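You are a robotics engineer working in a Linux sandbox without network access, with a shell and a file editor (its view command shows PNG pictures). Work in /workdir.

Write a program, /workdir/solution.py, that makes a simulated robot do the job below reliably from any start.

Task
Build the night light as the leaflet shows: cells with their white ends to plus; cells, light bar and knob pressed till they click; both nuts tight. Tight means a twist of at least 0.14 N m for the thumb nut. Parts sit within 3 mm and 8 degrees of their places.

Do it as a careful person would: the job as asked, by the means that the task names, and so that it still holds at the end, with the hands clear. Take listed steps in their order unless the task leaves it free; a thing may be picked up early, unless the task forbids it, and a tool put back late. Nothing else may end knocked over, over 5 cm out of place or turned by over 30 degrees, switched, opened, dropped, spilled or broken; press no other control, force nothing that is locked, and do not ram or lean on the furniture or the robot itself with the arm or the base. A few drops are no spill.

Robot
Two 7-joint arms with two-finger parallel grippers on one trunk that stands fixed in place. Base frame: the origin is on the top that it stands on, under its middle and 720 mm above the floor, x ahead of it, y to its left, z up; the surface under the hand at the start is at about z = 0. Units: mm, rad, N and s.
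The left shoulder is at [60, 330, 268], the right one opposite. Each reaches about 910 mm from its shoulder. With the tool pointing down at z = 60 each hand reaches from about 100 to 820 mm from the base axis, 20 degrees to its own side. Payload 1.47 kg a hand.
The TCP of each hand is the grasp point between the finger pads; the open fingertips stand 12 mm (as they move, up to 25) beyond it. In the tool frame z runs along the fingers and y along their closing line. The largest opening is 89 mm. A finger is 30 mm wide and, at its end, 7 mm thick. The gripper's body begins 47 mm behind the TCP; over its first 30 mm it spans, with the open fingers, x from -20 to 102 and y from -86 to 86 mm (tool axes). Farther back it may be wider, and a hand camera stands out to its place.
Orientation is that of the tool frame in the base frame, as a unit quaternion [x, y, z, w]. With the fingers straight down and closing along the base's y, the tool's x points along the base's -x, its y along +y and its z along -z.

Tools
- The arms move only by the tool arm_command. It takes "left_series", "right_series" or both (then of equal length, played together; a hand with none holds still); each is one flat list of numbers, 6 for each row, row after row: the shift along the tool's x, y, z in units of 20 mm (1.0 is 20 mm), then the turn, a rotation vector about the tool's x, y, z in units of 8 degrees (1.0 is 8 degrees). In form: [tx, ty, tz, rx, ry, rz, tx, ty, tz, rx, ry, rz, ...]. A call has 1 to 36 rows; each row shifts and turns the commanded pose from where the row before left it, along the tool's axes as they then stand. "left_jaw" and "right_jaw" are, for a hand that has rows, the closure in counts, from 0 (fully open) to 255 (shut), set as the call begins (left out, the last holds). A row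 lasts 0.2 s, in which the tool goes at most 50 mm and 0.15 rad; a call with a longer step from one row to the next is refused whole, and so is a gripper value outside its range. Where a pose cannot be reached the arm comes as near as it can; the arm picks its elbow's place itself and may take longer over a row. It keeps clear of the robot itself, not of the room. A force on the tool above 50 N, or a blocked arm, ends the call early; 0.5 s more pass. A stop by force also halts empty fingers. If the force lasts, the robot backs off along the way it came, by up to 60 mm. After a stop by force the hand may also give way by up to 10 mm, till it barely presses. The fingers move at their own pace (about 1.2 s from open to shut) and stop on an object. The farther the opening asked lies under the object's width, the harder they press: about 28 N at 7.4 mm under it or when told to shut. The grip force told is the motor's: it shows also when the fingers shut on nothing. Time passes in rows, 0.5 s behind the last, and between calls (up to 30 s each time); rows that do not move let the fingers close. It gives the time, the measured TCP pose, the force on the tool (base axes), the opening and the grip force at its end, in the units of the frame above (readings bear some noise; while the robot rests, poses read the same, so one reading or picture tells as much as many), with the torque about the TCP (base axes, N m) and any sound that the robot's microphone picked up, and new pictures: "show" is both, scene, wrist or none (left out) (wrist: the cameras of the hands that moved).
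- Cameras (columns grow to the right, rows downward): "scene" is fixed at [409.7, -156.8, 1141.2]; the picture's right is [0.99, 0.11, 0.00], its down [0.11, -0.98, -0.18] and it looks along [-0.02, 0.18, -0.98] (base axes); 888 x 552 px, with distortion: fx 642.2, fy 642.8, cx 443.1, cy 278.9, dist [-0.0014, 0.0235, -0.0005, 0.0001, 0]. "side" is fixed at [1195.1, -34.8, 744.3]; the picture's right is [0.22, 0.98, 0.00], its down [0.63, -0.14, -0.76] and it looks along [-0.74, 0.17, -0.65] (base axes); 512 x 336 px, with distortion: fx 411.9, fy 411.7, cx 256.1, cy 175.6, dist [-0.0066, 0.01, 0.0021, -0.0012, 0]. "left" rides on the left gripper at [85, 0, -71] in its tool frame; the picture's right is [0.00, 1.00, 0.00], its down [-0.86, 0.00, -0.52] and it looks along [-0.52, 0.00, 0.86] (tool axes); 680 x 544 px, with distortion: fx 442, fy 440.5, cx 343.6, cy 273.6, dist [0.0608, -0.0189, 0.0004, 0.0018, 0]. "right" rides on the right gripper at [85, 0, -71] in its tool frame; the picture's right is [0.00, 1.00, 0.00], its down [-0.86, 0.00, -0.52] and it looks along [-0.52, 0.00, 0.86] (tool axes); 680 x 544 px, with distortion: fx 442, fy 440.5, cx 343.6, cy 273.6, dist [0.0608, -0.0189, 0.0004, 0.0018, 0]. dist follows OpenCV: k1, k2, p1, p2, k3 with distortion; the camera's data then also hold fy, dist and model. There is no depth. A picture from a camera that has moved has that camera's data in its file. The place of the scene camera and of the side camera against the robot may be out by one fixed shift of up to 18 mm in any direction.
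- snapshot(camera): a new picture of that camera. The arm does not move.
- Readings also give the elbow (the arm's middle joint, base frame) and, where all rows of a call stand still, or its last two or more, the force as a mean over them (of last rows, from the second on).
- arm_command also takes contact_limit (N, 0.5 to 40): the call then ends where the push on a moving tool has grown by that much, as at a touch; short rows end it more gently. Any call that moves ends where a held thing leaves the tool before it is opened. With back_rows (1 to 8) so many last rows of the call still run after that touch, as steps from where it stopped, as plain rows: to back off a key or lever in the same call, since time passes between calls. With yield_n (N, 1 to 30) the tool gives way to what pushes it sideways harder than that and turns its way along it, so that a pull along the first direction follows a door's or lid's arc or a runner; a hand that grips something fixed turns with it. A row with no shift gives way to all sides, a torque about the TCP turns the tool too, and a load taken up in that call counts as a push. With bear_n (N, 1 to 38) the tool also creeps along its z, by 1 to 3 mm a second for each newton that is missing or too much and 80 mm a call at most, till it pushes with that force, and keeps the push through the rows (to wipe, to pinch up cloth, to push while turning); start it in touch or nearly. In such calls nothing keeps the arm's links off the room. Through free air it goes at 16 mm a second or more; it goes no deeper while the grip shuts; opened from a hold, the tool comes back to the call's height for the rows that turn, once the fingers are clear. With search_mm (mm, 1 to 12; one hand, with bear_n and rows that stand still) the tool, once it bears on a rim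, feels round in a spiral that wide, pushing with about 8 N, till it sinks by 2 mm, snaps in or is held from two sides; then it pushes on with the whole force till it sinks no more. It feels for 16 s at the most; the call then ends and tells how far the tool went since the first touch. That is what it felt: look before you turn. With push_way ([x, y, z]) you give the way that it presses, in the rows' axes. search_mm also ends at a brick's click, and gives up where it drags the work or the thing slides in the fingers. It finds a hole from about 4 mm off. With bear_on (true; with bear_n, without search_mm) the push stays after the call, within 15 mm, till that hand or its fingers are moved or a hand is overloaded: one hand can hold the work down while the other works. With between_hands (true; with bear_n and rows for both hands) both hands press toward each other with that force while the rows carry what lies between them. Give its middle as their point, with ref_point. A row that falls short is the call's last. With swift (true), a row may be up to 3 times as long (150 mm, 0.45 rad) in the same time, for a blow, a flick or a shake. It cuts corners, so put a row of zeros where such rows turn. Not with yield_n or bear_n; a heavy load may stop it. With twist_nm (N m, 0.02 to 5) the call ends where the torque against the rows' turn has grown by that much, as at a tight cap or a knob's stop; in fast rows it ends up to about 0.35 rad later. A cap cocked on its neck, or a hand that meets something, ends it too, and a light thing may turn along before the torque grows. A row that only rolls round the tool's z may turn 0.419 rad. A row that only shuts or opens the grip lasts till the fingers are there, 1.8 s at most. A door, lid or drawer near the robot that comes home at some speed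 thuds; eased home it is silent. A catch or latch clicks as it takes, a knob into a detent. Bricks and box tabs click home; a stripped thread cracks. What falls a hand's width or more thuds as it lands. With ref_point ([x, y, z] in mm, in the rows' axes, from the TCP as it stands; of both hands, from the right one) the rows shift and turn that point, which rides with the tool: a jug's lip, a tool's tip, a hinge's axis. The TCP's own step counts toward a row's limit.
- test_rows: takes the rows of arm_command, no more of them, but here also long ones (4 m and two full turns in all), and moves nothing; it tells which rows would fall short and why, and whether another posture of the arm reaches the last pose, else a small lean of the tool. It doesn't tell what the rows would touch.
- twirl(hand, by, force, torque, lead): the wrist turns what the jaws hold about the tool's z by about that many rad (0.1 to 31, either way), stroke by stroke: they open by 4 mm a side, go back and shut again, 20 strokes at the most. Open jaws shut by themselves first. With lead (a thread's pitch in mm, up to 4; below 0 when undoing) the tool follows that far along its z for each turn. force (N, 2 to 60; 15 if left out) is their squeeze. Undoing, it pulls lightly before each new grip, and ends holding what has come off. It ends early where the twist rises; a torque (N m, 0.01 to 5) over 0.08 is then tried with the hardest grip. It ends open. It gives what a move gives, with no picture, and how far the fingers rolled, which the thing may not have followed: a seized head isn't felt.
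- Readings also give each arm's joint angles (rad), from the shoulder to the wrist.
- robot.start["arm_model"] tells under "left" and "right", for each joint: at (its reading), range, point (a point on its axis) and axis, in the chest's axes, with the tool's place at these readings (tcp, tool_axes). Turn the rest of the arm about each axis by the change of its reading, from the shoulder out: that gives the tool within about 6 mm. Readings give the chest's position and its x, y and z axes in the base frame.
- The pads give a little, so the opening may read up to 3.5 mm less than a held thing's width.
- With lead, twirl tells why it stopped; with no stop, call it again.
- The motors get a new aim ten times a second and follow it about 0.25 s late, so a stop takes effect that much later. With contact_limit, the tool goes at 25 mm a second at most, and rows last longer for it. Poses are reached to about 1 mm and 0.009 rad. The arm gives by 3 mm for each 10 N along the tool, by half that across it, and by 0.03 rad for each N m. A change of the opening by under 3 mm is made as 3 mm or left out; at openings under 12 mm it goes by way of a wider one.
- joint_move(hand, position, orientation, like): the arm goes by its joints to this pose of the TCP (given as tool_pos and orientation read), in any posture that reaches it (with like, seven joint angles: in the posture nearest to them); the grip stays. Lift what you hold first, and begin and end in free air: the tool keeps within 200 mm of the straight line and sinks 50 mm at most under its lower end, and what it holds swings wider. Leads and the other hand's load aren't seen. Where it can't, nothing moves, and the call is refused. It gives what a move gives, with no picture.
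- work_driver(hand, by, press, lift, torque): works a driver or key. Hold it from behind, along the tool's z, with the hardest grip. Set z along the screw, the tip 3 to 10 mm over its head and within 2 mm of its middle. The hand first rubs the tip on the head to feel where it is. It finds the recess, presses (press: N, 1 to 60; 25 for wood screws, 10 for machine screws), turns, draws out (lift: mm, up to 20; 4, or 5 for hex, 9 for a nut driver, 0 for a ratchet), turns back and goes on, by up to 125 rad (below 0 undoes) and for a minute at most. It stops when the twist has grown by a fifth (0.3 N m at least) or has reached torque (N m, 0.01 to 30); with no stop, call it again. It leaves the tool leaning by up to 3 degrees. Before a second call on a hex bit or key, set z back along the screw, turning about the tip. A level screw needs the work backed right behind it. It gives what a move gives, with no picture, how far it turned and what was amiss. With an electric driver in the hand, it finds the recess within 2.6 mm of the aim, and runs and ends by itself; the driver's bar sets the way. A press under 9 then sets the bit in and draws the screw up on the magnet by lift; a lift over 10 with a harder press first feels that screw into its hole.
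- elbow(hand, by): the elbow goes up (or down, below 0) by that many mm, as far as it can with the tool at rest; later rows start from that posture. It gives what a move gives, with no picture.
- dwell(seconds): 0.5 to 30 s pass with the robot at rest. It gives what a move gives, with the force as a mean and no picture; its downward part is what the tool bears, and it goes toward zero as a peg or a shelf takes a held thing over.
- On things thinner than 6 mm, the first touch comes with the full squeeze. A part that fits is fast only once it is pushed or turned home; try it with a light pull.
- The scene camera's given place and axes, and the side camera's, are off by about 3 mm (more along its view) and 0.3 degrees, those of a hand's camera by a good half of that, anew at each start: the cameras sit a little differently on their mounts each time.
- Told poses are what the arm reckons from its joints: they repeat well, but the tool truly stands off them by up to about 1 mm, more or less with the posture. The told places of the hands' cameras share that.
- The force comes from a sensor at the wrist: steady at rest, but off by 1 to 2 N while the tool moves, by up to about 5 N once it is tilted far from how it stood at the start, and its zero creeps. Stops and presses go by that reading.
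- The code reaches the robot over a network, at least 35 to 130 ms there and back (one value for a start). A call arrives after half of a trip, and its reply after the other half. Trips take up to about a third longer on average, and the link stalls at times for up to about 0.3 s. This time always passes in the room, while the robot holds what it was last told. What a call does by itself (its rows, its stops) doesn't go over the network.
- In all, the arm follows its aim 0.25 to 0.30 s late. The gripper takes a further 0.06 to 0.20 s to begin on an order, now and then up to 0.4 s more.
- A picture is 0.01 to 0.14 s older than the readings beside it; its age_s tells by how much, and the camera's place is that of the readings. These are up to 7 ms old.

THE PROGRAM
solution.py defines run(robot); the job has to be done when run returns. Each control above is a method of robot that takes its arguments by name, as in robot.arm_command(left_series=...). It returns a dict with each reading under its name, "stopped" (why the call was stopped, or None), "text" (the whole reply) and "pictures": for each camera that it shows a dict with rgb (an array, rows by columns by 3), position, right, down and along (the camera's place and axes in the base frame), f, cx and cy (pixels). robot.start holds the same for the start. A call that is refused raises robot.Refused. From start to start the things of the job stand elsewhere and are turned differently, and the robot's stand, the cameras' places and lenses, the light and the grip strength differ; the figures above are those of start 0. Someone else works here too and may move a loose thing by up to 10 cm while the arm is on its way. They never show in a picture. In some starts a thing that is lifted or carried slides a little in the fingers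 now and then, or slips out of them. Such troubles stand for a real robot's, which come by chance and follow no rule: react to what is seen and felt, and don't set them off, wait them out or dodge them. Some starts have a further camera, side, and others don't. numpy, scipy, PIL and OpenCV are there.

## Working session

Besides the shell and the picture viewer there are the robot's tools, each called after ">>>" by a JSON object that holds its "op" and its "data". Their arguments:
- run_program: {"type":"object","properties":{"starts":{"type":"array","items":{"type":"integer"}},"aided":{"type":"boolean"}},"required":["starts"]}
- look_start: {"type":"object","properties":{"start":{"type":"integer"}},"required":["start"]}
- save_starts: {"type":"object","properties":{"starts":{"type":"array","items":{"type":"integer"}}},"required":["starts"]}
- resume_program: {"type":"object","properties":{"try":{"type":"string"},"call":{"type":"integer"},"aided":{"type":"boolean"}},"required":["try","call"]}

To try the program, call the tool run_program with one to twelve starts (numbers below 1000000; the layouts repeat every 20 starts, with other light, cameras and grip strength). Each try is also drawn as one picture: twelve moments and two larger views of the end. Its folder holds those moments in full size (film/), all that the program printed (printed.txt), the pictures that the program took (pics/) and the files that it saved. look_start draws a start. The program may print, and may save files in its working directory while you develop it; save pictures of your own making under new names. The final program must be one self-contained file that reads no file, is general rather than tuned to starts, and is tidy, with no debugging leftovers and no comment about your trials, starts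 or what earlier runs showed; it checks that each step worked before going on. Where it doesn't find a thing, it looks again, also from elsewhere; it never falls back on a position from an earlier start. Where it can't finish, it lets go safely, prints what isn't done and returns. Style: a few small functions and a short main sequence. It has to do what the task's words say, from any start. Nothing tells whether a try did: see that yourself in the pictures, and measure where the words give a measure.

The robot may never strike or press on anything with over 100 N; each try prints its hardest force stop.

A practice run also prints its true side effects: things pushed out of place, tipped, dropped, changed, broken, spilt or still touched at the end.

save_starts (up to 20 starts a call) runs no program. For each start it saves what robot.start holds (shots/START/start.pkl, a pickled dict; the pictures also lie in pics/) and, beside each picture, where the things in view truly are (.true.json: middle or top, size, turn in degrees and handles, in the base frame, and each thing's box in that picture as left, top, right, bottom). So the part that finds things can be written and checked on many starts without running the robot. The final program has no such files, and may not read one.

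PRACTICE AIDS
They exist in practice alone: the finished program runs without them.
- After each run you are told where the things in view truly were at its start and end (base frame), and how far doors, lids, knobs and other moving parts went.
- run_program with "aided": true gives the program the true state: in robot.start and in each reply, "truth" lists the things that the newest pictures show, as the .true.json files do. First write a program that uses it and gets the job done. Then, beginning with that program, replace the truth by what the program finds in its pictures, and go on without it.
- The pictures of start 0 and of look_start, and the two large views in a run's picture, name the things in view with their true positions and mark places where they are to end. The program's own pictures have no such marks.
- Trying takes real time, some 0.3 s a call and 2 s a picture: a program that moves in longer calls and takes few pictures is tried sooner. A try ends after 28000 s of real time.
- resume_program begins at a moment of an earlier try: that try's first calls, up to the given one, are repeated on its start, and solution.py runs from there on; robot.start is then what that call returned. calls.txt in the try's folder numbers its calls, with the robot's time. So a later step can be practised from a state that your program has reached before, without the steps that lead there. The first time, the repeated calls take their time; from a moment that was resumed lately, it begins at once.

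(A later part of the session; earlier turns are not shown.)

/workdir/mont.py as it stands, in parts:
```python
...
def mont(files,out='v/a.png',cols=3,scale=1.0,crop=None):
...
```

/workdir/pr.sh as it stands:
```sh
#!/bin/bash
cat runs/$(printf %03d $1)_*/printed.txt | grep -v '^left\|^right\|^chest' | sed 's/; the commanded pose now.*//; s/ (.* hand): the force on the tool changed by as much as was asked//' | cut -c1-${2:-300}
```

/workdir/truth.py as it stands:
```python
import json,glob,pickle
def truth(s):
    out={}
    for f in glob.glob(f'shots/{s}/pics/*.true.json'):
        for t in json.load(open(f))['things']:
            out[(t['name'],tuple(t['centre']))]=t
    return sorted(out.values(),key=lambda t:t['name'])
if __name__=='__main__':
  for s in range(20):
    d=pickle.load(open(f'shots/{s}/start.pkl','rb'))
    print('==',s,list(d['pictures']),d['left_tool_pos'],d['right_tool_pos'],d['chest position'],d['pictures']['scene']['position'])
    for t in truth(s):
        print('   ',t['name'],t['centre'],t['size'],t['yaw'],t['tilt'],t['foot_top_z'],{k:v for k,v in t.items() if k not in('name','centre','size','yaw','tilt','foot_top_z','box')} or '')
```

```bash
cd /workdir; ./pr.sh 7 260 | head -90; python mont.py 7 33,38,42:left,50,51,68 3 0.8
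```

```text
   7.6 l go err [ 0.7  0.1 -0.8] [450.7 450.1 339.2] gap 88.8 gf 0.0 F [ 0.  -0.1 -0.1] M [0.02, -0.01, 0.0] 
   8.6 r go err [0. 0. 0.] [ 431.1 -168.4  298. ] gap 88.8 gf 0.1 F [-0.1  0.1 -0.1] M [-0.01, -0.01, 0.0] 
  11.8 r go err [-0.2  0.7  0.1] [384.8 100.7 141.8] gap 72.0 gf 0.1 F [-0.1  0.   0.2] M [0.02, -0.02, 0.0] 
  13.0 r go err [ 0.4 -0.4 -0.5] [385.4  99.6  76.2] gap 72.0 gf 0.0 F [0.  0.3 0.2] M [-0.03, 0.0, 0.0] 
  13.9 r go err [ 0.4 -0.3 -0.1] [385.4  99.7  76.6] gap 72.0 gf 0.0 F [0.  0.4 0.2] M [-0.05, 0.0, 0.0] 
  14.9 r go err [-0.7  0.5  0.8] [384.3 100.5  77.5] gap 72.0 gf 0.1 F [0.  0.1 0.3] M [-0.01, -0.01, 0.0] 
  15.9 r go err [ 0.3 -0.2 -0.3] [385.3  99.8  76.4] gap 72.0 gf 0.1 F [-0.1  0.1  0.2] M [-0.01, -0.01, 0.01] 
  17.5 r go err [-0.1 -0.3 -0.6] [384.9  99.7  51.1] gap 72.0 gf 0.0 F [0.2 0.2 0.4] M [-0.03, 0.02, 0.01] 
  19.2 r grip [384.9  99.9  51.1] gap 57.6 gf 27.7 F [ 0.  -0.1  0.4] M [0.06, -0.01, 0.01] 
  20.8 r go err [0.  0.4 0.3] [385.  100.4  82. ] gap 57.6 gf 27.3 F [ 0.2  0.2 -1.2] M [-0.02, 0.02, 0.0] 
  22.0 r go err [0.4 0.  0.1] [385.4 100.  141.8] gap 57.6 gf 27.1 F [ 0.2  0.3 -1.2] M [-0.04, 0.03, 0.01] 
  23.4 r go err [ 0.2 -0.1  0. ] [502.2  99.9 151.7] gap 57.6 gf 28.4 F [ 0.3  0.2 -0.7] M [-0.03, 0.04, 0.0] 
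  24.4 r go err [ 0.1 -0.2 -0.1] [502.1  99.8 116.6] gap 57.6 gf 27.7 F [ 0.2  0.1 -1.1] M [-0.01, 0.03, 0.01] 
  33.2 r go err [-0.3 -0.1 -0.4] [501.7  99.9  61.3] gap 57.6 gf 27.5 F [-0.1  0.   0.6] M [-0.08, 0.01, 0.0] 
  35.0 r go err [1.3 1.2 4.5] [501.8 100.1  61.2] gap 57.6 gf 28.0 F [0.9 1.2 6.7] M [-0.18, 0.09, 0.0] 
  36.7 r go err [-0.2 -0.4 -0.3] [501.9 100.1  61.3] gap 57.6 gf 27.7 F [ 0.1 -0.1  0.8] M [0.0, -0.03, 0.01] 
  37.7 r grip [501.9 100.3  60.4] gap 72.0 gf 0.1 F [0.3 0.  0.2] M [0.01, 0.04, 0.01] 
  38.9 r go err [-0.1 -0.2 -0.7] [502.  100.3  90.9] gap 72.0 gf 0.0 F [ 0.   0.1 -0.2] M [0.0, -0.01, 0.01] 
  40.1 r go err [-0.2 -0.2 -0.2] [501.8  99.8 141.5] gap 72.0 gf 0.0 F [0.3 0.  0.1] M [0.0, 0.05, 0.01] 
[('slotted cover', [502.0, 101.0, 39.0], 90.0, 0, [20.0, 58.0]), ('night light base', [520.0, 100.0, 39.0], 90.0, 0, [10.0, 68.0])]
  41.1 r go err [-0.2 -0.1 -0.5] [501.8  99.9 141.2] gap 72.0 gf 0.0 F [0.3 0.1 0.2] M [0.0, 0.04, 0.01] 
  43.6 r go err [ 0.1  0.2 -0.6] [ 440.1 -216.8  130.7] gap 32.0 gf 0.0 F [0.4 0.  0. ] M [0.0, 0.05, 0.0] 
  44.8 r go err [-0.1  0.1  0.3] [ 439.9 -216.9   56.6] gap 32.0 gf 0.0 F [0.1 0.1 0.2] M [0.0, 0.01, 0.01] 
  46.4 r go err [-0.5  0.6 -0.3] [ 439.5 -216.4   31. ] gap 32.0 gf 0.1 F [0.4 0.  0.3] M [0.01, 0.05, 0.0] 
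  47.8 r grip [ 439.4 -216.4   31. ] gap 20.8 gf 27.6 F [ 0.1 -0.2  0.1] M [0.04, 0.01, 0.01] 
  49.4 r go err [-0.3 -0.2 -0.4] [ 439.7 -217.2   60.9] gap 20.8 gf 27.8 F [ 0.3  0.2 -0.1] M [-0.01, 0.04, 0.0] 
  50.5 r go err [0.4 0.1 0.1] [ 440.4 -216.9  131.4] gap 20.8 gf 27.6 F [0.  0.  0.2] M [0.0, 0.0, 0.0] 
  52.8 l go err [-0.4  0.  -0.7] [519.6 200.  299.3] gap 88.8 gf 0.0 F [1.3 0.3 0. ] M [-0.03, 0.12, -0.16] 
  56.1 r go err [0.8 0.7 0.2] [520.8  40.7 330.2] gap 20.8 gf 27.7 F [-1.1  0.8  1.8] M [-0.09, 0.05, -0.07] 
  58.4 l go err [ 0.3  0.9 -0.8] [450.3 450.9 339.2] gap 88.8 gf 0.0 F [ 0.1  0.3 -0.1] M [-0.04, 0.02, 0.0] 
  60.5 r go err [-0.1  1.2  0.1] [543.9 101.2 114.4] gap 20.8 gf 28.4 F [0.1 0.  0. ] M [0.0, 0.01, 0.01] 
  61.5 r go err [-0.9 -0.1 13.3] [543.1  99.9  83.6] gap 20.8 gf 27.7 F [-0.2 -0.6  1.8] M [0.05, 0.03, 0.01] stops so far: 1, the hardest at 112 N | stopped in row 2 (right hand): the force on the tool passed its limit at 112 N (the readings are from after th
  62.4 r go err [ 1.3  0.9 13.2] [545.3 100.9  83.5] gap 20.8 gf 27.3 F [-6.9 -7.1 21.1] M [-0.19, 0.49, 0.05] stops so far: 1, the hardest at 112 N
  63.4 r go err [ 1.8  1.4 13.1] [545.8 101.4  83.4] gap 20.8 gf 28.2 F [-9.  -8.8 32.8] M [-0.36, 0.69, 0.07] stops so far: 1, the hardest at 112 N
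  64.4 r go err [ 2.   1.7 13.1] [546.  101.7  83.4] gap 20.8 gf 27.7 F [-10.6 -10.3  43.9] M [-0.53, 0.91, 0.07] stops so far: 1, the hardest at 112 N
  65.6 r go err [ 2.2  1.5 29.4] [546.2 101.5  83.7] gap 20.8 gf 27.7 F [-0.7 -1.   3.1] M [-0.14, 0.08, 0.01] stops so far: 2, the hardest at 112 N | stopped in row 3 (right hand): the force on the tool passed its limit at 50 N (the readings are from after th
  66.8 r go err [0.5 0.6 0.8] [546.4 101.5  83.5] gap 20.8 gf 27.9 F [-1.  -1.4  5.2] M [-0.1, 0.13, 0.0] stops so far: 2, the hardest at 112 N
  68.2 r go err [1.  1.6 3.4] [546.1 101.4  83.6] gap 20.8 gf 27.7 F [-1.2 -0.4  7. ] M [-0.11, 0.1, 0.0] stops so far: 2, the hardest at 112 N
  69.8 r go err [2.4 2.4 7.6] [545.9 101.4  83.8] gap 20.8 gf 27.9 F [ 1.1  1.4 10.2] M [-0.14, 0.12, -0.01] stops so far: 2, the hardest at 112 N
  71.3 r go err [ 3.1  2.7 11.5] [545.9 101.4  83.7] gap 20.8 gf 27.7 F [ 0.5  0.2 15. ] M [-0.2, 0.2, 0.0] stops so far: 2, the hardest at 112 N
  72.9 r go err [ 3.9  3.5 15.1] [545.9 101.4  83.7] gap 20.8 gf 27.9 F [-0.2 -0.7 20.1] M [-0.32, 0.29, 0.0] stops so far: 2, the hardest at 112 N
  74.5 r go err [ 4.8  4.5 18.2] [546.1 101.4  83.7] gap 20.8 gf 27.9 F [-1.5 -0.7 24.1] M [-0.39, 0.38, 0.0] stops so far: 2, the hardest at 112 N
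  76.1 r go err [ 6.   5.3 21.5] [545.9 101.4  83.7] gap 20.8 gf 28.0 F [ 0.  -0.6 27.4] M [-0.39, 0.39, 0.01] stops so far: 2, the hardest at 112 N
  77.7 r go err [ 6.7  6.4 25.2] [545.9 101.4  83.8] gap 20.8 gf 28.2 F [-0.7 -0.5 32. ] M [-0.46, 0.45, 0.0] stops so far: 2, the hardest at 112 N
  79.2 r go err [ 7.7  7.1 28.4] [545.8 101.3  83.8] gap 20.8 gf 27.6 F [-0.7  0.  35.3] M [-0.48, 0.49, -0.01] stops so far: 2, the hardest at 112 N
  84.0 r go err [1.1 1.1 1.9] [545.6 101.2  83.8] gap 20.8 gf 28.0 F [1.8 1.2 4.2] M [-0.03, 0.03, 0.0] stops so far: 2, the hardest at 112 N
  85.4 r grip [545.6 101.1  83.6] gap 29.6 gf 0.0 F [0.1 0.  0. ] M [0.0, 0.01, 0.0] stops so far: 2, the hardest at 112 N
  86.6 r go err [ 0.  -0.1 -0.4] [544.5 100.  111.5] gap 29.6 gf 0.0 F [ 0.   0.1 -0.1] M [-0.01, 0.0, 0.0] stops so far: 2, the hardest at 112 N
  87.6 r go err [-0.2 -0.2 -0.6] [543.8  99.8 133.7] gap 29.6 gf 0.0 F [0.1 0.1 0.3] M [-0.01, 0.02, 0.01] stops so far: 2, the hardest at 112 N
[('dimmer knob', [552.0, 102.0, 32.0], 161.0, 0, [24.0, 40.0]), ('night light base', [522.0, 102.0, 39.0], 90.0, 0, [10.0, 68.0])]
  89.5 r go err [-1.1 -0.1  0.5] [ 598.9 -150.1  200.5] gap 29.6 gf 0.2 F [0.2 0.1 0.1] M [-0.01, 0.02, 0.0] stops so far: 2, the hardest at 112 N
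  90.5 l go err [ 0.6  0.3 -1.4] [450.6 450.3 338.6] gap 88.8 gf 0.1 F [ 0.1 -0.2  0. ] M [0.03, 0.01, 0.0] stops so far: 2, the hardest at 112 N
  92.7 l go err [ 0.6 -1.  -0.9] [580.6 304.  189.3] gap 20.0 gf 0.0 F [ 0.1 -0.2 -0.2] M [0.04, 0.02, 0.0] stops so far: 2, the hardest at 112 N
  94.0 l go err [ 0.4 -0.8 -0.9] [580.4 304.2  84.3] gap 20.0 gf 0.0 F [0.3 0.  0.2] M [0.01, 0.05, 0.0] stops so far: 2, the hardest at 112 N
  95.0 l go err [ 0.1  0.2 -0.9] [580.1 305.2  84.3] gap 20.0 gf 0.1 F [ 0.2 -0.1  0.2] M [0.02, 0.02, 0.0] stops so far: 2, the hardest at 112 N
  96.7 l go err [ 0.1 -0.1 -0.2] [580.1 304.9  60. ] gap 20.0 gf 0.0 F [ 0.1  0.  -0.1] M [0.01, 0.01, 0.0] stops so far: 2, the hardest at 112 N
  98.0 l grip [579.6 304.9  59.6] gap 4.0 gf 25.8 F [-1.1 -0.1  0.1] M [0.03, 0.1, -0.04] stops so far: 2, the hardest at 112 N
  99.6 l go err [ 0.1 -0.3  0.2] [580.1 304.7  90.4] gap 4.0 gf 26.0 F [ 0.1 -0.1 -0.1] M [0.03, 0.02, 0.0] stops so far: 2, the hardest at 112 N
 101.0 l go err [-0.1 -0.4  0. ] [579.9 304.6 190.2] gap 4.0 gf 25.4 F [ 0.1 -0.1 -0.2] M [0.02, 0.02, -0.01] stops so far: 2, the hardest at 112 N
 102.8 l go err [-0.8 -0.5  0.6] [518.2 101.5 218.8] gap 4.0 gf 26.1 F [ 0.4 -0.4 -0.1] M [0.05, 0.05, 0.0] stops so far: 2, the hardest at 112 N
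 103.9 l go err [-0.6  0.7  0.1] [518.4 102.7 138.3] gap 4.0 gf 25.5 F [ 0.1 -0.1 -0.1] M [0.01, 0.02, 0.0] stops so far: 2, the hardest at 112 N
 105.6 r go err [ -36.1 -107.2   20.5] [643.9  -7.2 170.5] gap 29.6 gf 0.0 F [ 0.2  0.1 -0.5] M [0.01, 0.03, 0.0] right hand out of reach, approached as far as the arm can: row 4 (row 4: the arm is stretched; short by 26.0 mm and 0.035 rad) | stops so far: 2, 
 108.0 r go err [ -41.7 -107.5   11. ] [ 558.3 -257.5  211. ] gap 29.6 gf 0.1 F [-0.2  0.3  0.3] M [-0.04, -0.02, 0.0] stops so far: 2, the hardest at 112 N
 109.0 l go err [-0.8  0.4  0.1] [518.2 102.4 113.3] gap 4.0 gf 25.8 F [ 0.3 -0.2 -0.3] M [0.05, 0.05, 0.0] stops so far: 2, the hardest at 112 N
 110.0 l go err [ 0.4 -0.3  0. ] [519.4 101.7 113.2] gap 4.0 gf 25.8 F [ 0.1 -0.2 -0.1] M [0.04, 0.02, 0.0] stops so far: 2, the hardest at 112 N
 110.9 l go err [ 0.3 -0.3  0. ] [519.3 101.7 113.2] gap 4.0 gf 25.5 F [ 0.2 -0.2 -0.2] M [0.04, 0.04, 0.0] stops so far: 2, the hardest at 112 N
 111.9 l go err [-0.9  0.6 -0.2] [518.1 102.6 113. ] gap 4.0 gf 26.1 F [ 0.1 -0.3  0. ] M [0.05, 0.02, 0.0] stops so far: 2, the hardest at 112 N
 116.0 l go err [-0.1  0.   5. ] [518.9 102.   99.2] gap 4.0 gf 26.2 F [ 0.3 -0.2  0.7] M [0.06, 0.05, 0.01] stops so far: 2, the hardest at 112 N | stopped in row 17
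 117.2 l grip [518.8 102.   99.1] gap 12.0 gf 0.1 F [ 0.2 -0.2  0.1] M [0.03, 0.03, 0.0] stops so far: 2, the hardest at 112 N
 118.6 l go err [-0.8  0.2 -0.1] [518.1 102.2 159.1] gap 12.0 gf 0.0 F [0.  0.1 0. ] M [-0.01, 0.01, 0.0] stops so far: 2, the hardest at 112 N
 119.8 l go err [0.  0.7 0. ] [519.  102.7 208.2] gap 12.0 gf 0.2 F [ 0.1 -0.3  0.2] M [0.05, 0.03, 0.0] stops so far: 2, the hardest at 112 N
[('forest panel', [520.0, 102.0, 77.0], 90.0, 0, [50.0, 105.0]), ('night light base', [522.0, 102.0, 39.0], 90.0, 0, [10.0, 68.0])]
 120.8 r go err [ -41.9 -107.5   10.9] [ 558.1 -257.5  210.9] gap 29.6 gf 0.1 F [-0.1  0.3  0.3] M [-0.04, -0.01, 0.0] stops so far: 2, the hardest at 112 N
 121.8 l go err [ 0.4 -0.2  0.5] [519.4 101.8 227.7] gap 12.0 gf 0.1 F [ 0.4 -0.1 -0.2] M [0.02, 0.06, 0.0] stops so far: 2, the hardest at 112 N
 123.5 l go err [ 0.6  1.  -0.5] [495.6 306.  226.7] gap 20.0 gf 0.1 F [ 0.1 -0.2 -0.1] M [0.04, 0.02, 0.0] stops so far: 2, the hardest at 112 N
 124.9 l go err [ 0.3  0.5 -0.1] [495.3 305.5 122.1] gap 20.0 gf 0.1 F [ 0.2 -0.3  0.1] M [0.05, 0.03, 0.0] stops so far: 2, the hardest at 112 N
 125.9 l go err [ 0.7 -0.4  0. ] [495.7 304.6 122.2] gap 20.0 gf 0.0 F [ 0.1 -0.2  0.1] M [0.04, 0.02, 0.0] stops so far: 2, the hardest at 112 N
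 126.9 l go err [-0.3  0.4 -0.1] [494.7 305.4 122.1] gap 20.0 gf 0.1 F [ 0.1 -0.4  0. ] M [0.07, 0.02, 0.0] stops so far: 2, the hardest at 112 N
 127.8 l go err [-0.2  0.3 -0.1] [494.8 305.3 122.1] gap 20.0 gf 0.1 F [ 0.  -0.1 -0.1] M [0.03, 0.0, 0.0] stops so far: 2, the hardest at 112 N
 129.5 l go err [ 0.2 -0.6  0.1] [495.2 304.4  97.3] gap 20.0 gf 0.1 F [ 0.1 -0.1  0.3] M [0.02, 0.03, 0.0] stops so far: 2, the hardest at 112 N
 130.9 l grip [495.1 304.4  97.3] gap 4.0 gf 25.7 F [-0.4 -0.1  0.4] M [0.02, 0.03, 0.02] stops so far: 2, the hardest at 112 N
 132.5 l go err [ 0.1 -0.2  0.3] [495.1 304.8 127.5] gap 4.0 gf 25.5 F [ 0.  -0.2 -0.4] M [0.04, 0.0, 0.0] stops so far: 2, the hardest at 112 N
 133.8 l go err [ 0.  -0.2  0.9] [495.  304.8 228.1] gap 4.0 gf 25.2 F [ 0.1 -0.2 -0.4] M [0.04, 0.02, 0.0] stops so far: 2, the hardest at 112 N
 135.6 l go err [-0.2 -0.3  1.1] [503.8 101.7 256.3] gap 4.0 gf 25.8 F [ 0.1 -0.2 -0.3] M [0.03, 0.02, -0.01] stops so far: 2, the hardest at 112 N
 136.8 l go err [-0.1 -0.3  0.4] [503.9 101.7 175.6] gap 4.0 gf 25.4 F [ 0.2  0.  -0.2] M [0.01, 0.03, 0.0] stops so far: 2, the hardest at 112 N
 139.0 r go err [ -36.5 -107.7   20.9] [643.5  -7.7 170.9] gap 29.6 gf 0.0 F [ 0.5  0.1 -0.3] M [0.0, 0.07, 0.0] stops so far: 2, the hardest at 112 N
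 141.4 r go err [ -42.1 -107.9   10.5] [ 557.9 -257.9  210.5] gap 29.6 gf 0.0 F [0.2 0.1 0.4] M [-0.02, 0.03, 0.0] stops so far: 2, the hardest at 112 N
 142.4 l go err [-0.5 -0.4  0.1] [503.5 101.6 150.3] gap 4.0 gf 25.5 F [ 0.1 -0.1 -0.2] M [0.02, 0.02, 0.0] stops so far: 2, the hardest at 112 N
 143.4 l go err [0.5 0.2 0.3] [504.5 102.2 150.5] gap 4.0 gf 25.7 F [ 0.1 -0.2 -0.1] M [0.03, 0.02, 0.0] stops so far: 2, the hardest at 112 N
 144.4 l go err [-0.2 -0.2  0.1] [503.8 101.8 150.3] gap 4.0 gf 25.7 F [ 0.  -0.2 -0.2] M [0.03, 0.01, 0.0] stops so far: 2, the hardest at 112 N
```

View /workdir/v/a.png

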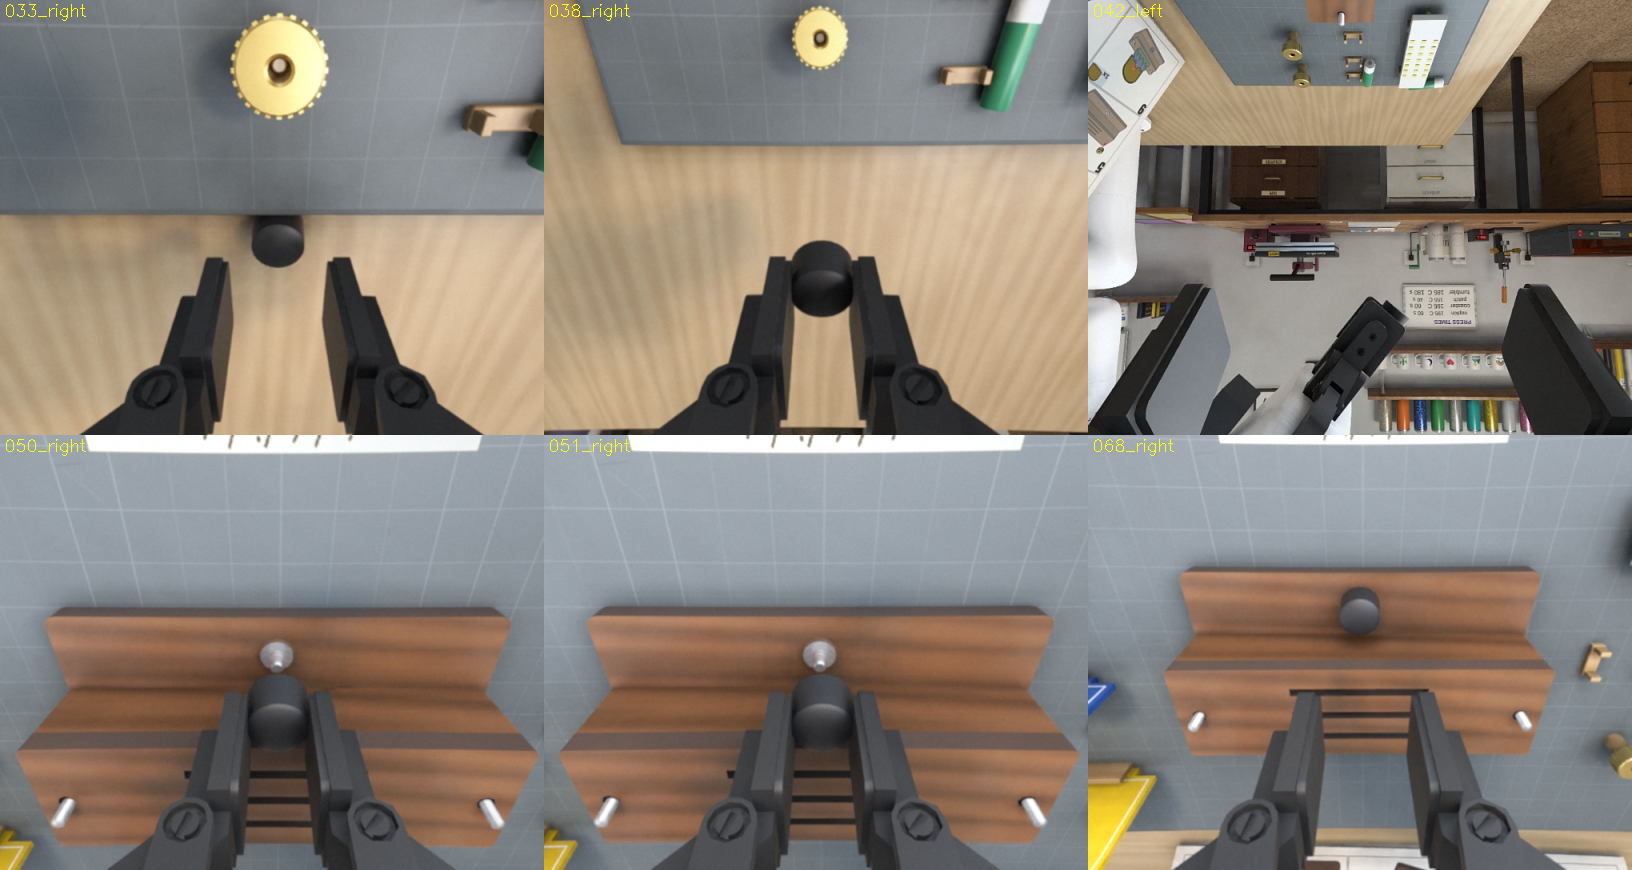

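View /workdir/start0/pics/000_scene.png

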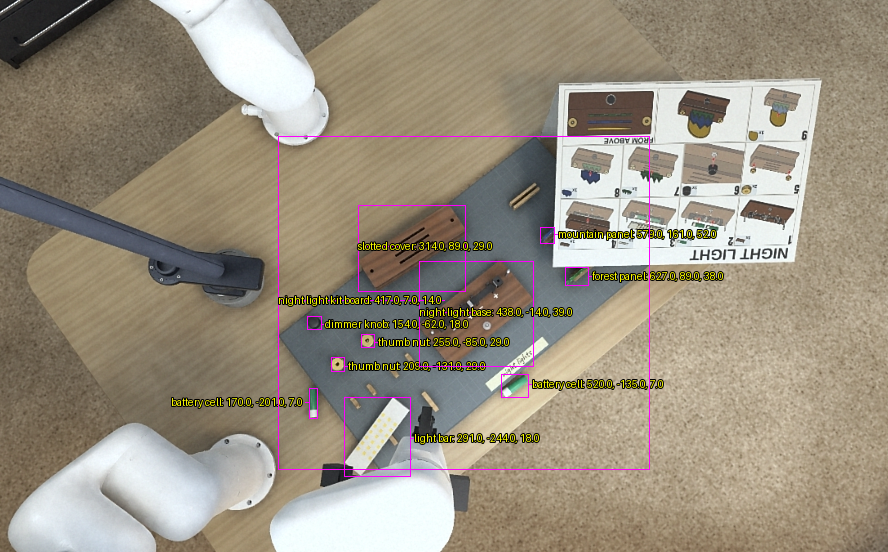

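```bash
cd /workdir; python - <<'E'
from truth import truth
import numpy as np
for s in range(20):
    T=truth(s)+truth(s+20)
    seen=set(); out=[]
    b=[t for t in T if 'board' in t['name']][0]
    for t in T:
        k=(t['name'],tuple(np.round(np.array(t['centre'])/6)))
        if k in seen: continue
        seen.add(k)
        if any(w in t['name'] for w in('leaflet','cover','knob','bar','cell')) or s==0:
            out.append(f"{t['name'].split()[-1]}{[int(x) for x in t['centre']]}y{t['yaw']:.0f}t{t['tilt']}")
    print(s,'board',b['centre'][:2],b['yaw'],' '.join(out))
print([t for t in truth(0)+truth(20) if 'leaf' in t['name'] or 'sun' in t['name']])
E
./pr.sh 6 330 | grep -n -i -A3 -B3 'left the tool\|twirl\|rolled' | cut -c1-420 | head -70
```

```text
0 board [417.0, 7.0] 45.0 cell[170, -201, 7]y-79t0 cell[520, -135, 7]y-138t18 knob[154, -62, 18]y86t0 panel[627, 89, 38]y46t1 bar[291, -244, 18]y-121t10 panel[579, 161, 52]y45t0 base[438, -14, 39]y45t0 board[417, 7, 14]y45t0 cover[314, 89, 29]y39t0 panel[641, 285, 8]y71t90 nut[209, -131, 29]y45t0 nut[255, -85, 29]y45t0
1 board [490.0, 100.0] 90.0 cell[477, -242, 7]y126t18 cell[529, -143, 17]y178t0 knob[331, -103, 18]y8t0 bar[551, -51, 21]y162t1 leaflet[172, -12, 133]y94t0 cover[413, 87, 29]y-100t0
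2 board [417.0, 7.0] 45.0 cell[194, -252, 7]y-152t0 cell[83, -167, 7]y137t107 knob[425, -226, 12]y-166t33 bar[329, -254, 20]y-11t13 leaflet[257, 278, 133]y44t0 cover[359, 115, 29]y-123t0
3 board [417.0, 7.0] 45.0 cell[177, -214, 7]y84t18 cell[161, -85, 17]y-24t116 knob[496, -132, 18]y-64t0 bar[311, -249, 20]y-137t11 leaflet[255, 277, 133]y42t0 cover[343, 81, 29]y45t0
4 board [417.0, 7.0] 45.0 cell[167, -295, 7]y137t164 cell[167, -179, 14]y-131t39 knob[246, 17, 18]y43t0 bar[373, -149, 18]y-57t24 leaflet[271, 297, 133]y46t0 cover[347, 105, 29]y-138t0
5 board [490.0, 0.0] 90.0 cell[527, -338, 7]y-25t0 cell[380, -164, 17]y-35t0 knob[663, -213, 11]y-98t90 bar[535, -162, 19]y-169t26 leaflet[181, -31, 133]y94t0 cover[367, 35, 29]y106t0
6 board [490.0, 100.0] 90.0 cell[529, -153, 17]y86t108 cell[612, -181, 17]y10t144 knob[440, -211, 8]y-132t0 bar[590, -105, 20]y90t0 leaflet[196, 67, 133]y88t0 cover[385, 100, 29]y90t0
7 board [490.0, 0.0] 90.0 cell[468, -343, 7]y-154t0 cell[365, -216, 17]y-77t126 knob[553, -208, 18]y-80t0 bar[613, -155, 18]y-86t28 leaflet[176, -37, 133]y89t0 cover[374, -31, 29]y68t0
8 board [490.0, 100.0] 90.0 cell[527, -157, 17]y111t72 cell[352, -101, 17]y140t95 knob[316, 193, 11]y-91t90 bar[644, 115, 17]y93t0 leaflet[171, 5, 133]y92t0 cover[385, 100, 29]y90t0
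9 board [490.0, 0.0] 90.0 cell[479, -324, 7]y-148t0 cell[381, -307, 15]y98t65 knob[567, -272, 18]y157t0 bar[627, -160, 17]y-78t22 leaflet[204, 33, 133]y87t0 cover[385, 0, 29]y90t0
10 board [453.0, 42.0] 45.0 cell[256, -174, 17]y23t18 cell[323, 188, 7]y70t68 knob[375, 34, 18]y-96t0 bar[442, -169, 17]y145t9 leaflet[213, 234, 133]y47t0 cover[540, -64, 29]y-126t0
11 board [490.0, 100.0] 90.0 cell[488, -215, 7]y176t0 cell[573, -111, 17]y-116t151 knob[378, -215, 8]y-162t0 bar[638, -187, 12]y-178t4 leaflet[195, 58, 133]y91t0 cover[385, 100, 29]y90t0
12 board [490.0, 100.0] 90.0 cell[473, -215, 7]y-174t0 cell[691, -139, 7]y-91t82 knob[349, -108, 18]y125t0 bar[653, 120, 12]y54t4 leaflet[204, 47, 133]y89t0 cover[385, 100, 29]y90t0
13 board [417.0, 7.0] 45.0 cell[161, -218, 7]y79t0 cell[317, -152, 17]y2t97 knob[313, -288, 18]y-42t0 bar[506, -129, 12]y85t4 leaflet[218, 236, 133]y51t0 cover[343, 81, 29]y45t0
14 board [417.0, 7.0] 45.0 cell[183, -212, 12]y25t24 cell[148, -199, 7]y-4t54 knob[101, -63, 11]y-136t90 bar[396, -183, 17]y-63t24 leaflet[294, 316, 133]y51t0 cover[331, 57, 29]y63t0
15 board [417.0, 7.0] 45.0 cell[200, -216, 14]y-149t97 cell[441, -225, 12]y-25t63 knob[209, 38, 13]y-39t39 bar[282, -294, 7]y-44t22 leaflet[218, 235, 133]y46t0 cover[356, 98, 29]y75t0
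16 board [453.0, 42.0] 45.0 cell[193, -170, 7]y-106t0 cell[610, 95, 17]y-48t157 knob[276, -122, 18]y124t0 bar[342, -199, 20]y-112t0 leaflet[279, 298, 133]y46t0 cover[325, 99, 29]y-126t0
17 board [417.0, 7.0] 45.0 cell[215, -311, 7]y-3t41 cell[462, -157, 17]y135t144 knob[277, -152, 18]y64t0 bar[417, -225, 12]y80t4 leaflet[272, 295, 133]y42t0 cover[337, 61, 29]y-148t0
18 board [490.0, 100.0] 90.0 cell[508, -222, 12]y-92t13 cell[568, -135, 17]y-137t155 knob[663, -4, 8]y106t0 bar[669, 111, 12]y113t4 leaflet[166, 7, 133]y92t0 cover[385, 100, 29]y90t0
19 board [490.0, 100.0] 90.0 cell[536, -238, 7]y-1t0 cell[356, -122, 17]y80t167 knob[640, -56, 18]y-38t0 bar[584, -152, 20]y-25t3 leaflet[190, 43, 133]y86t0 cover[382, 75, 29]y67t0
[{'name': 'sun panel', 'centre': [641.0, 285.0, 8.0], 'size': [100.0, 4.0, 116.0], 'yaw': 71.0, 'tilt': 90, 'foot_top_z': [0.0, 16.0], 'box': [45, 309, 153, 355]}, {'name': 'sun panel', 'centre': [641.0, 285.0, 8.0], 'size': [100.0, 4.0, 116.0], 'yaw': 71.0, 'tilt': 90, 'foot_top_z': [0.0, 16.0], 'box': [500, 321, 614, 384]}]
27-  49.8 r go err [-0.1  0.   0.2] [384.9 100.   76.9] gap 72.1 gf 0.0 F [ 0.3 -0.2  0.1] M [0.03, 0.06, -0.01] 
28-  51.5 r go err [-0.3  0.7  0.1] [384.7 100.7  51.8] gap 72.1 gf 0.1 F [ 0.4 -0.1  0. ] M [0.01, 0.05, -0.01] 
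29-  53.2 r grip [384.8 100.7  52. ] gap 57.7 gf 27.2 F [0.4 0.  0.2] M [0.13, 0.02, -0.01] 
30:  54.5 r go err [-0.1  0.3  0.7] [384.9 100.3  82.4] gap 43.8 gf 1.0 F [ 0.3  0.1 -0.1] M [-0.02, 0.06, -0.02] stopped in row 5 (right hand): the held thing left the tool; the commanded pose is now the measured one
31-  55.7 r go err [-0.3 -0.7  0.6] [384.7  99.3 142.3] gap 0.0 gf 19.8 F [ 0.1  0.  -0.1] M [0.0, 0.03, -0.01] 
32-  57.2 r go err [ 0.9 -0.7  0.4] [503.9  99.3 153.1] gap 0.0 gf 20.4 F [0.2 0.  0.1] M [-0.01, 0.04, 0.0] 
33-  58.2 r go err [-0.4  0.1 -0.2] [502.6 100.1 117.5] gap 0.0 gf 20.0 F [0.2 0.  0.1] M [0.0, 0.04, 0.0] 
--
53-  91.3 r go err [ 0.2 -0.1  0.2] [505.2  15.9 104.5] gap 22.0 gf 28.5 F [ 0.5  0.2 -0.4] M [-0.03, 0.09, -0.01] 
54-  94.4 r go err [ 0.2 -0.4  4. ] [505.2  15.6  94.3] gap 22.0 gf 27.6 F [ 0.3 -0.3  0.7] M [0.0, 0.05, 0.0] stopped in row 12
55-  95.8 r go err [0.4 0.7 2.1] [505.2  15.6  94.3] gap 22.0 gf 28.2 F [0.7 0.  3.5] M [-0.04, 0.1, 0.0] 
56: 158.2 r twirl [504.3  14.8  92.6] gap 32.9 gf 0.0 F [ 0.4 -0.4  0. ] M [0.05, 0.07, 0.0] fingers rolled: 18.326 | strokes: 7
57-clock: 158.2
58:fingers rolled: 18.326
59-strokes: 7
60: 218.9 r twirl [504.2  14.3  91.4] gap 33.9 gf 0.1 F [ 0.5 -0.4  0.3] M [0.07, 0.08, -0.01] fingers rolled: 15.708 | strokes: 6
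61-
62: 262.2 r twirl [507.   15.   92.1] gap 32.9 gf 0.1 F [ 0.6 -0.1  0.2] M [0.0, 0.11, 0.0] fingers rolled: 4.939 | strokes: 5 | stopped: the twist at the wrist rose to the torque asked for
63-
64- 263.4 r go err [-0.2 -0.1  0. ] [506.8  14.9 122.1] gap 32.9 gf 0.1 F [0.5 0.  0. ] M [0.0, 0.08, -0.01] 
65- 265.0 r go err [ 0.3 -0.8 -0.2] [505.3  15.2 160.1] gap 32.9 gf 0.1 F [ 0.7 -0.1  0.1] M [0.01, 0.11, 0.0] 
```

```bash
cd /workdir; python - <<'E'
from mont import mont
mont(['shots/0/pics/000_side.png','shots/20/pics/000_side.png','shots/20/pics/000_left.png','shots/20/pics/000_scene.png'],cols=2,scale=1.0)
E
```

```text
(no output)
```

View /workdir/v/a.png

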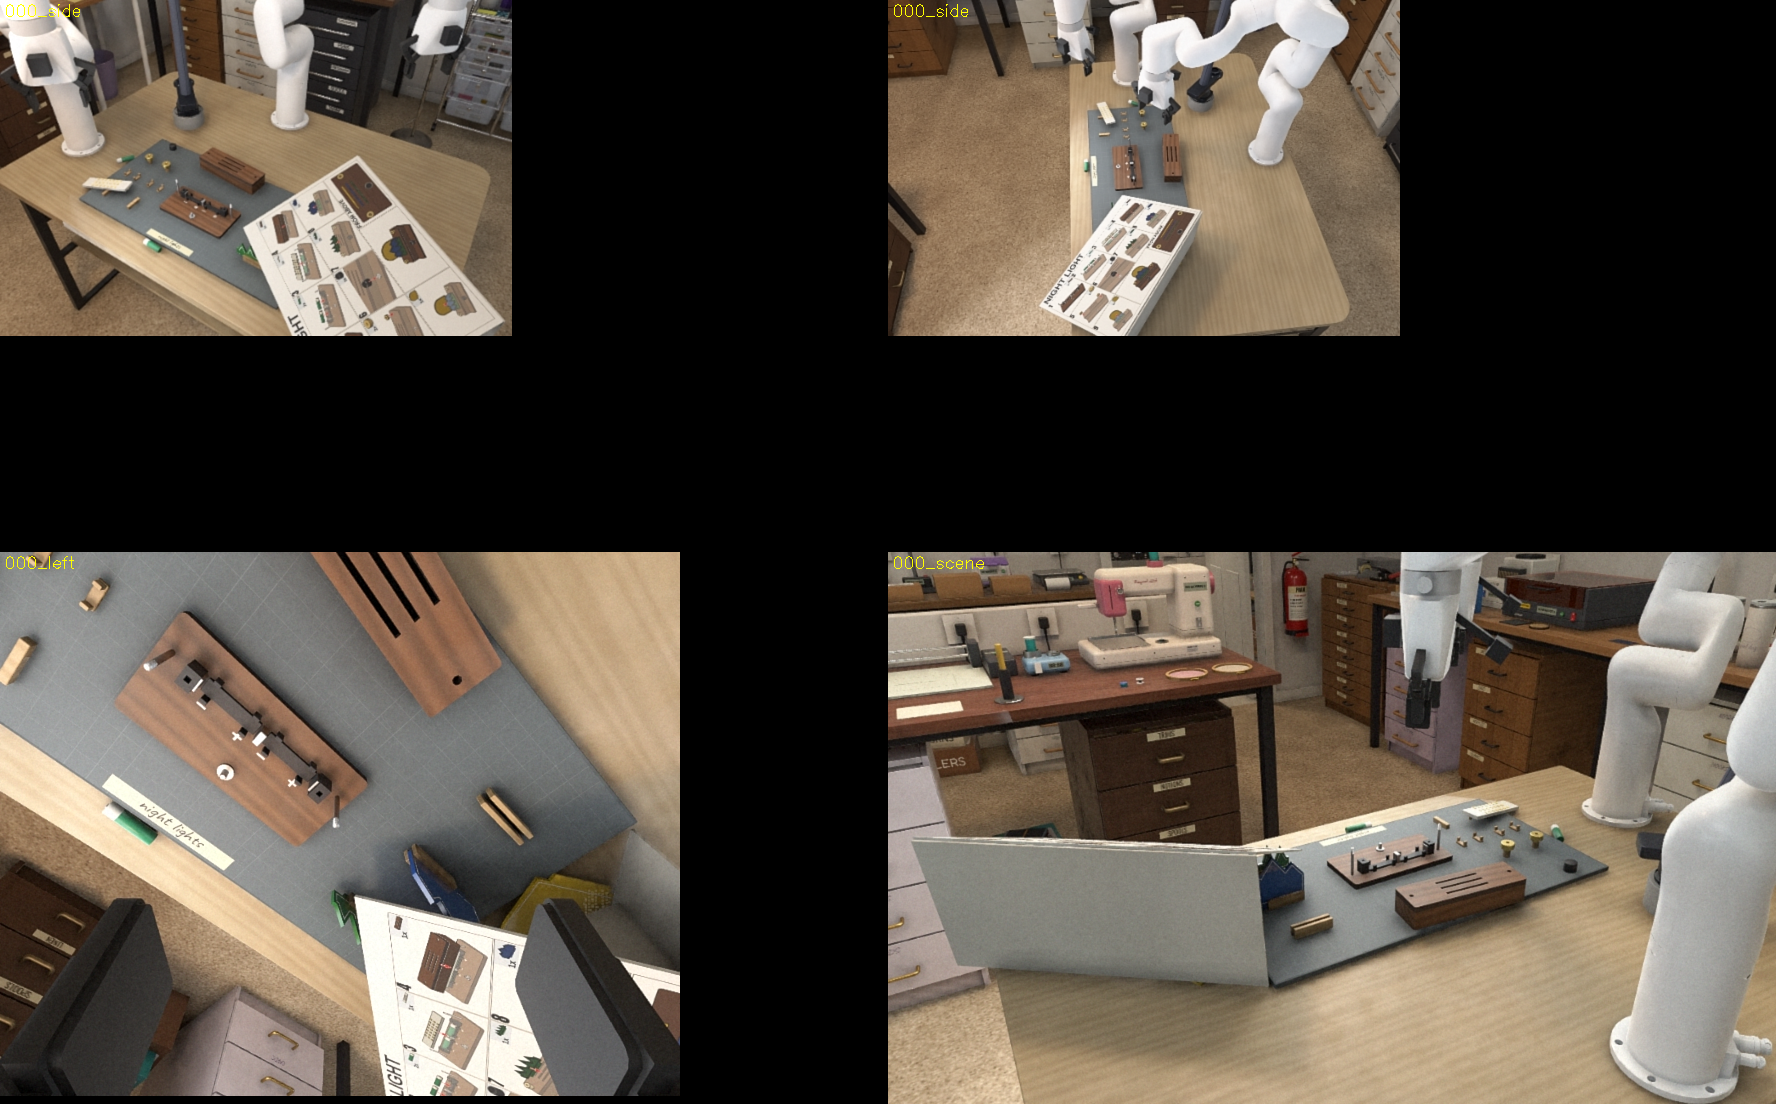

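```bash
cd /workdir; python mont.py 7 75:left,80:left,91:left,96:left,105:left,110:left,130:left,134:left,149:left 3 0.8; cp v/a.png v/b.png; python mont.py 3 34:left,36:left,37:left,23,24,30 3 0.9
```

```text
(no output)
```

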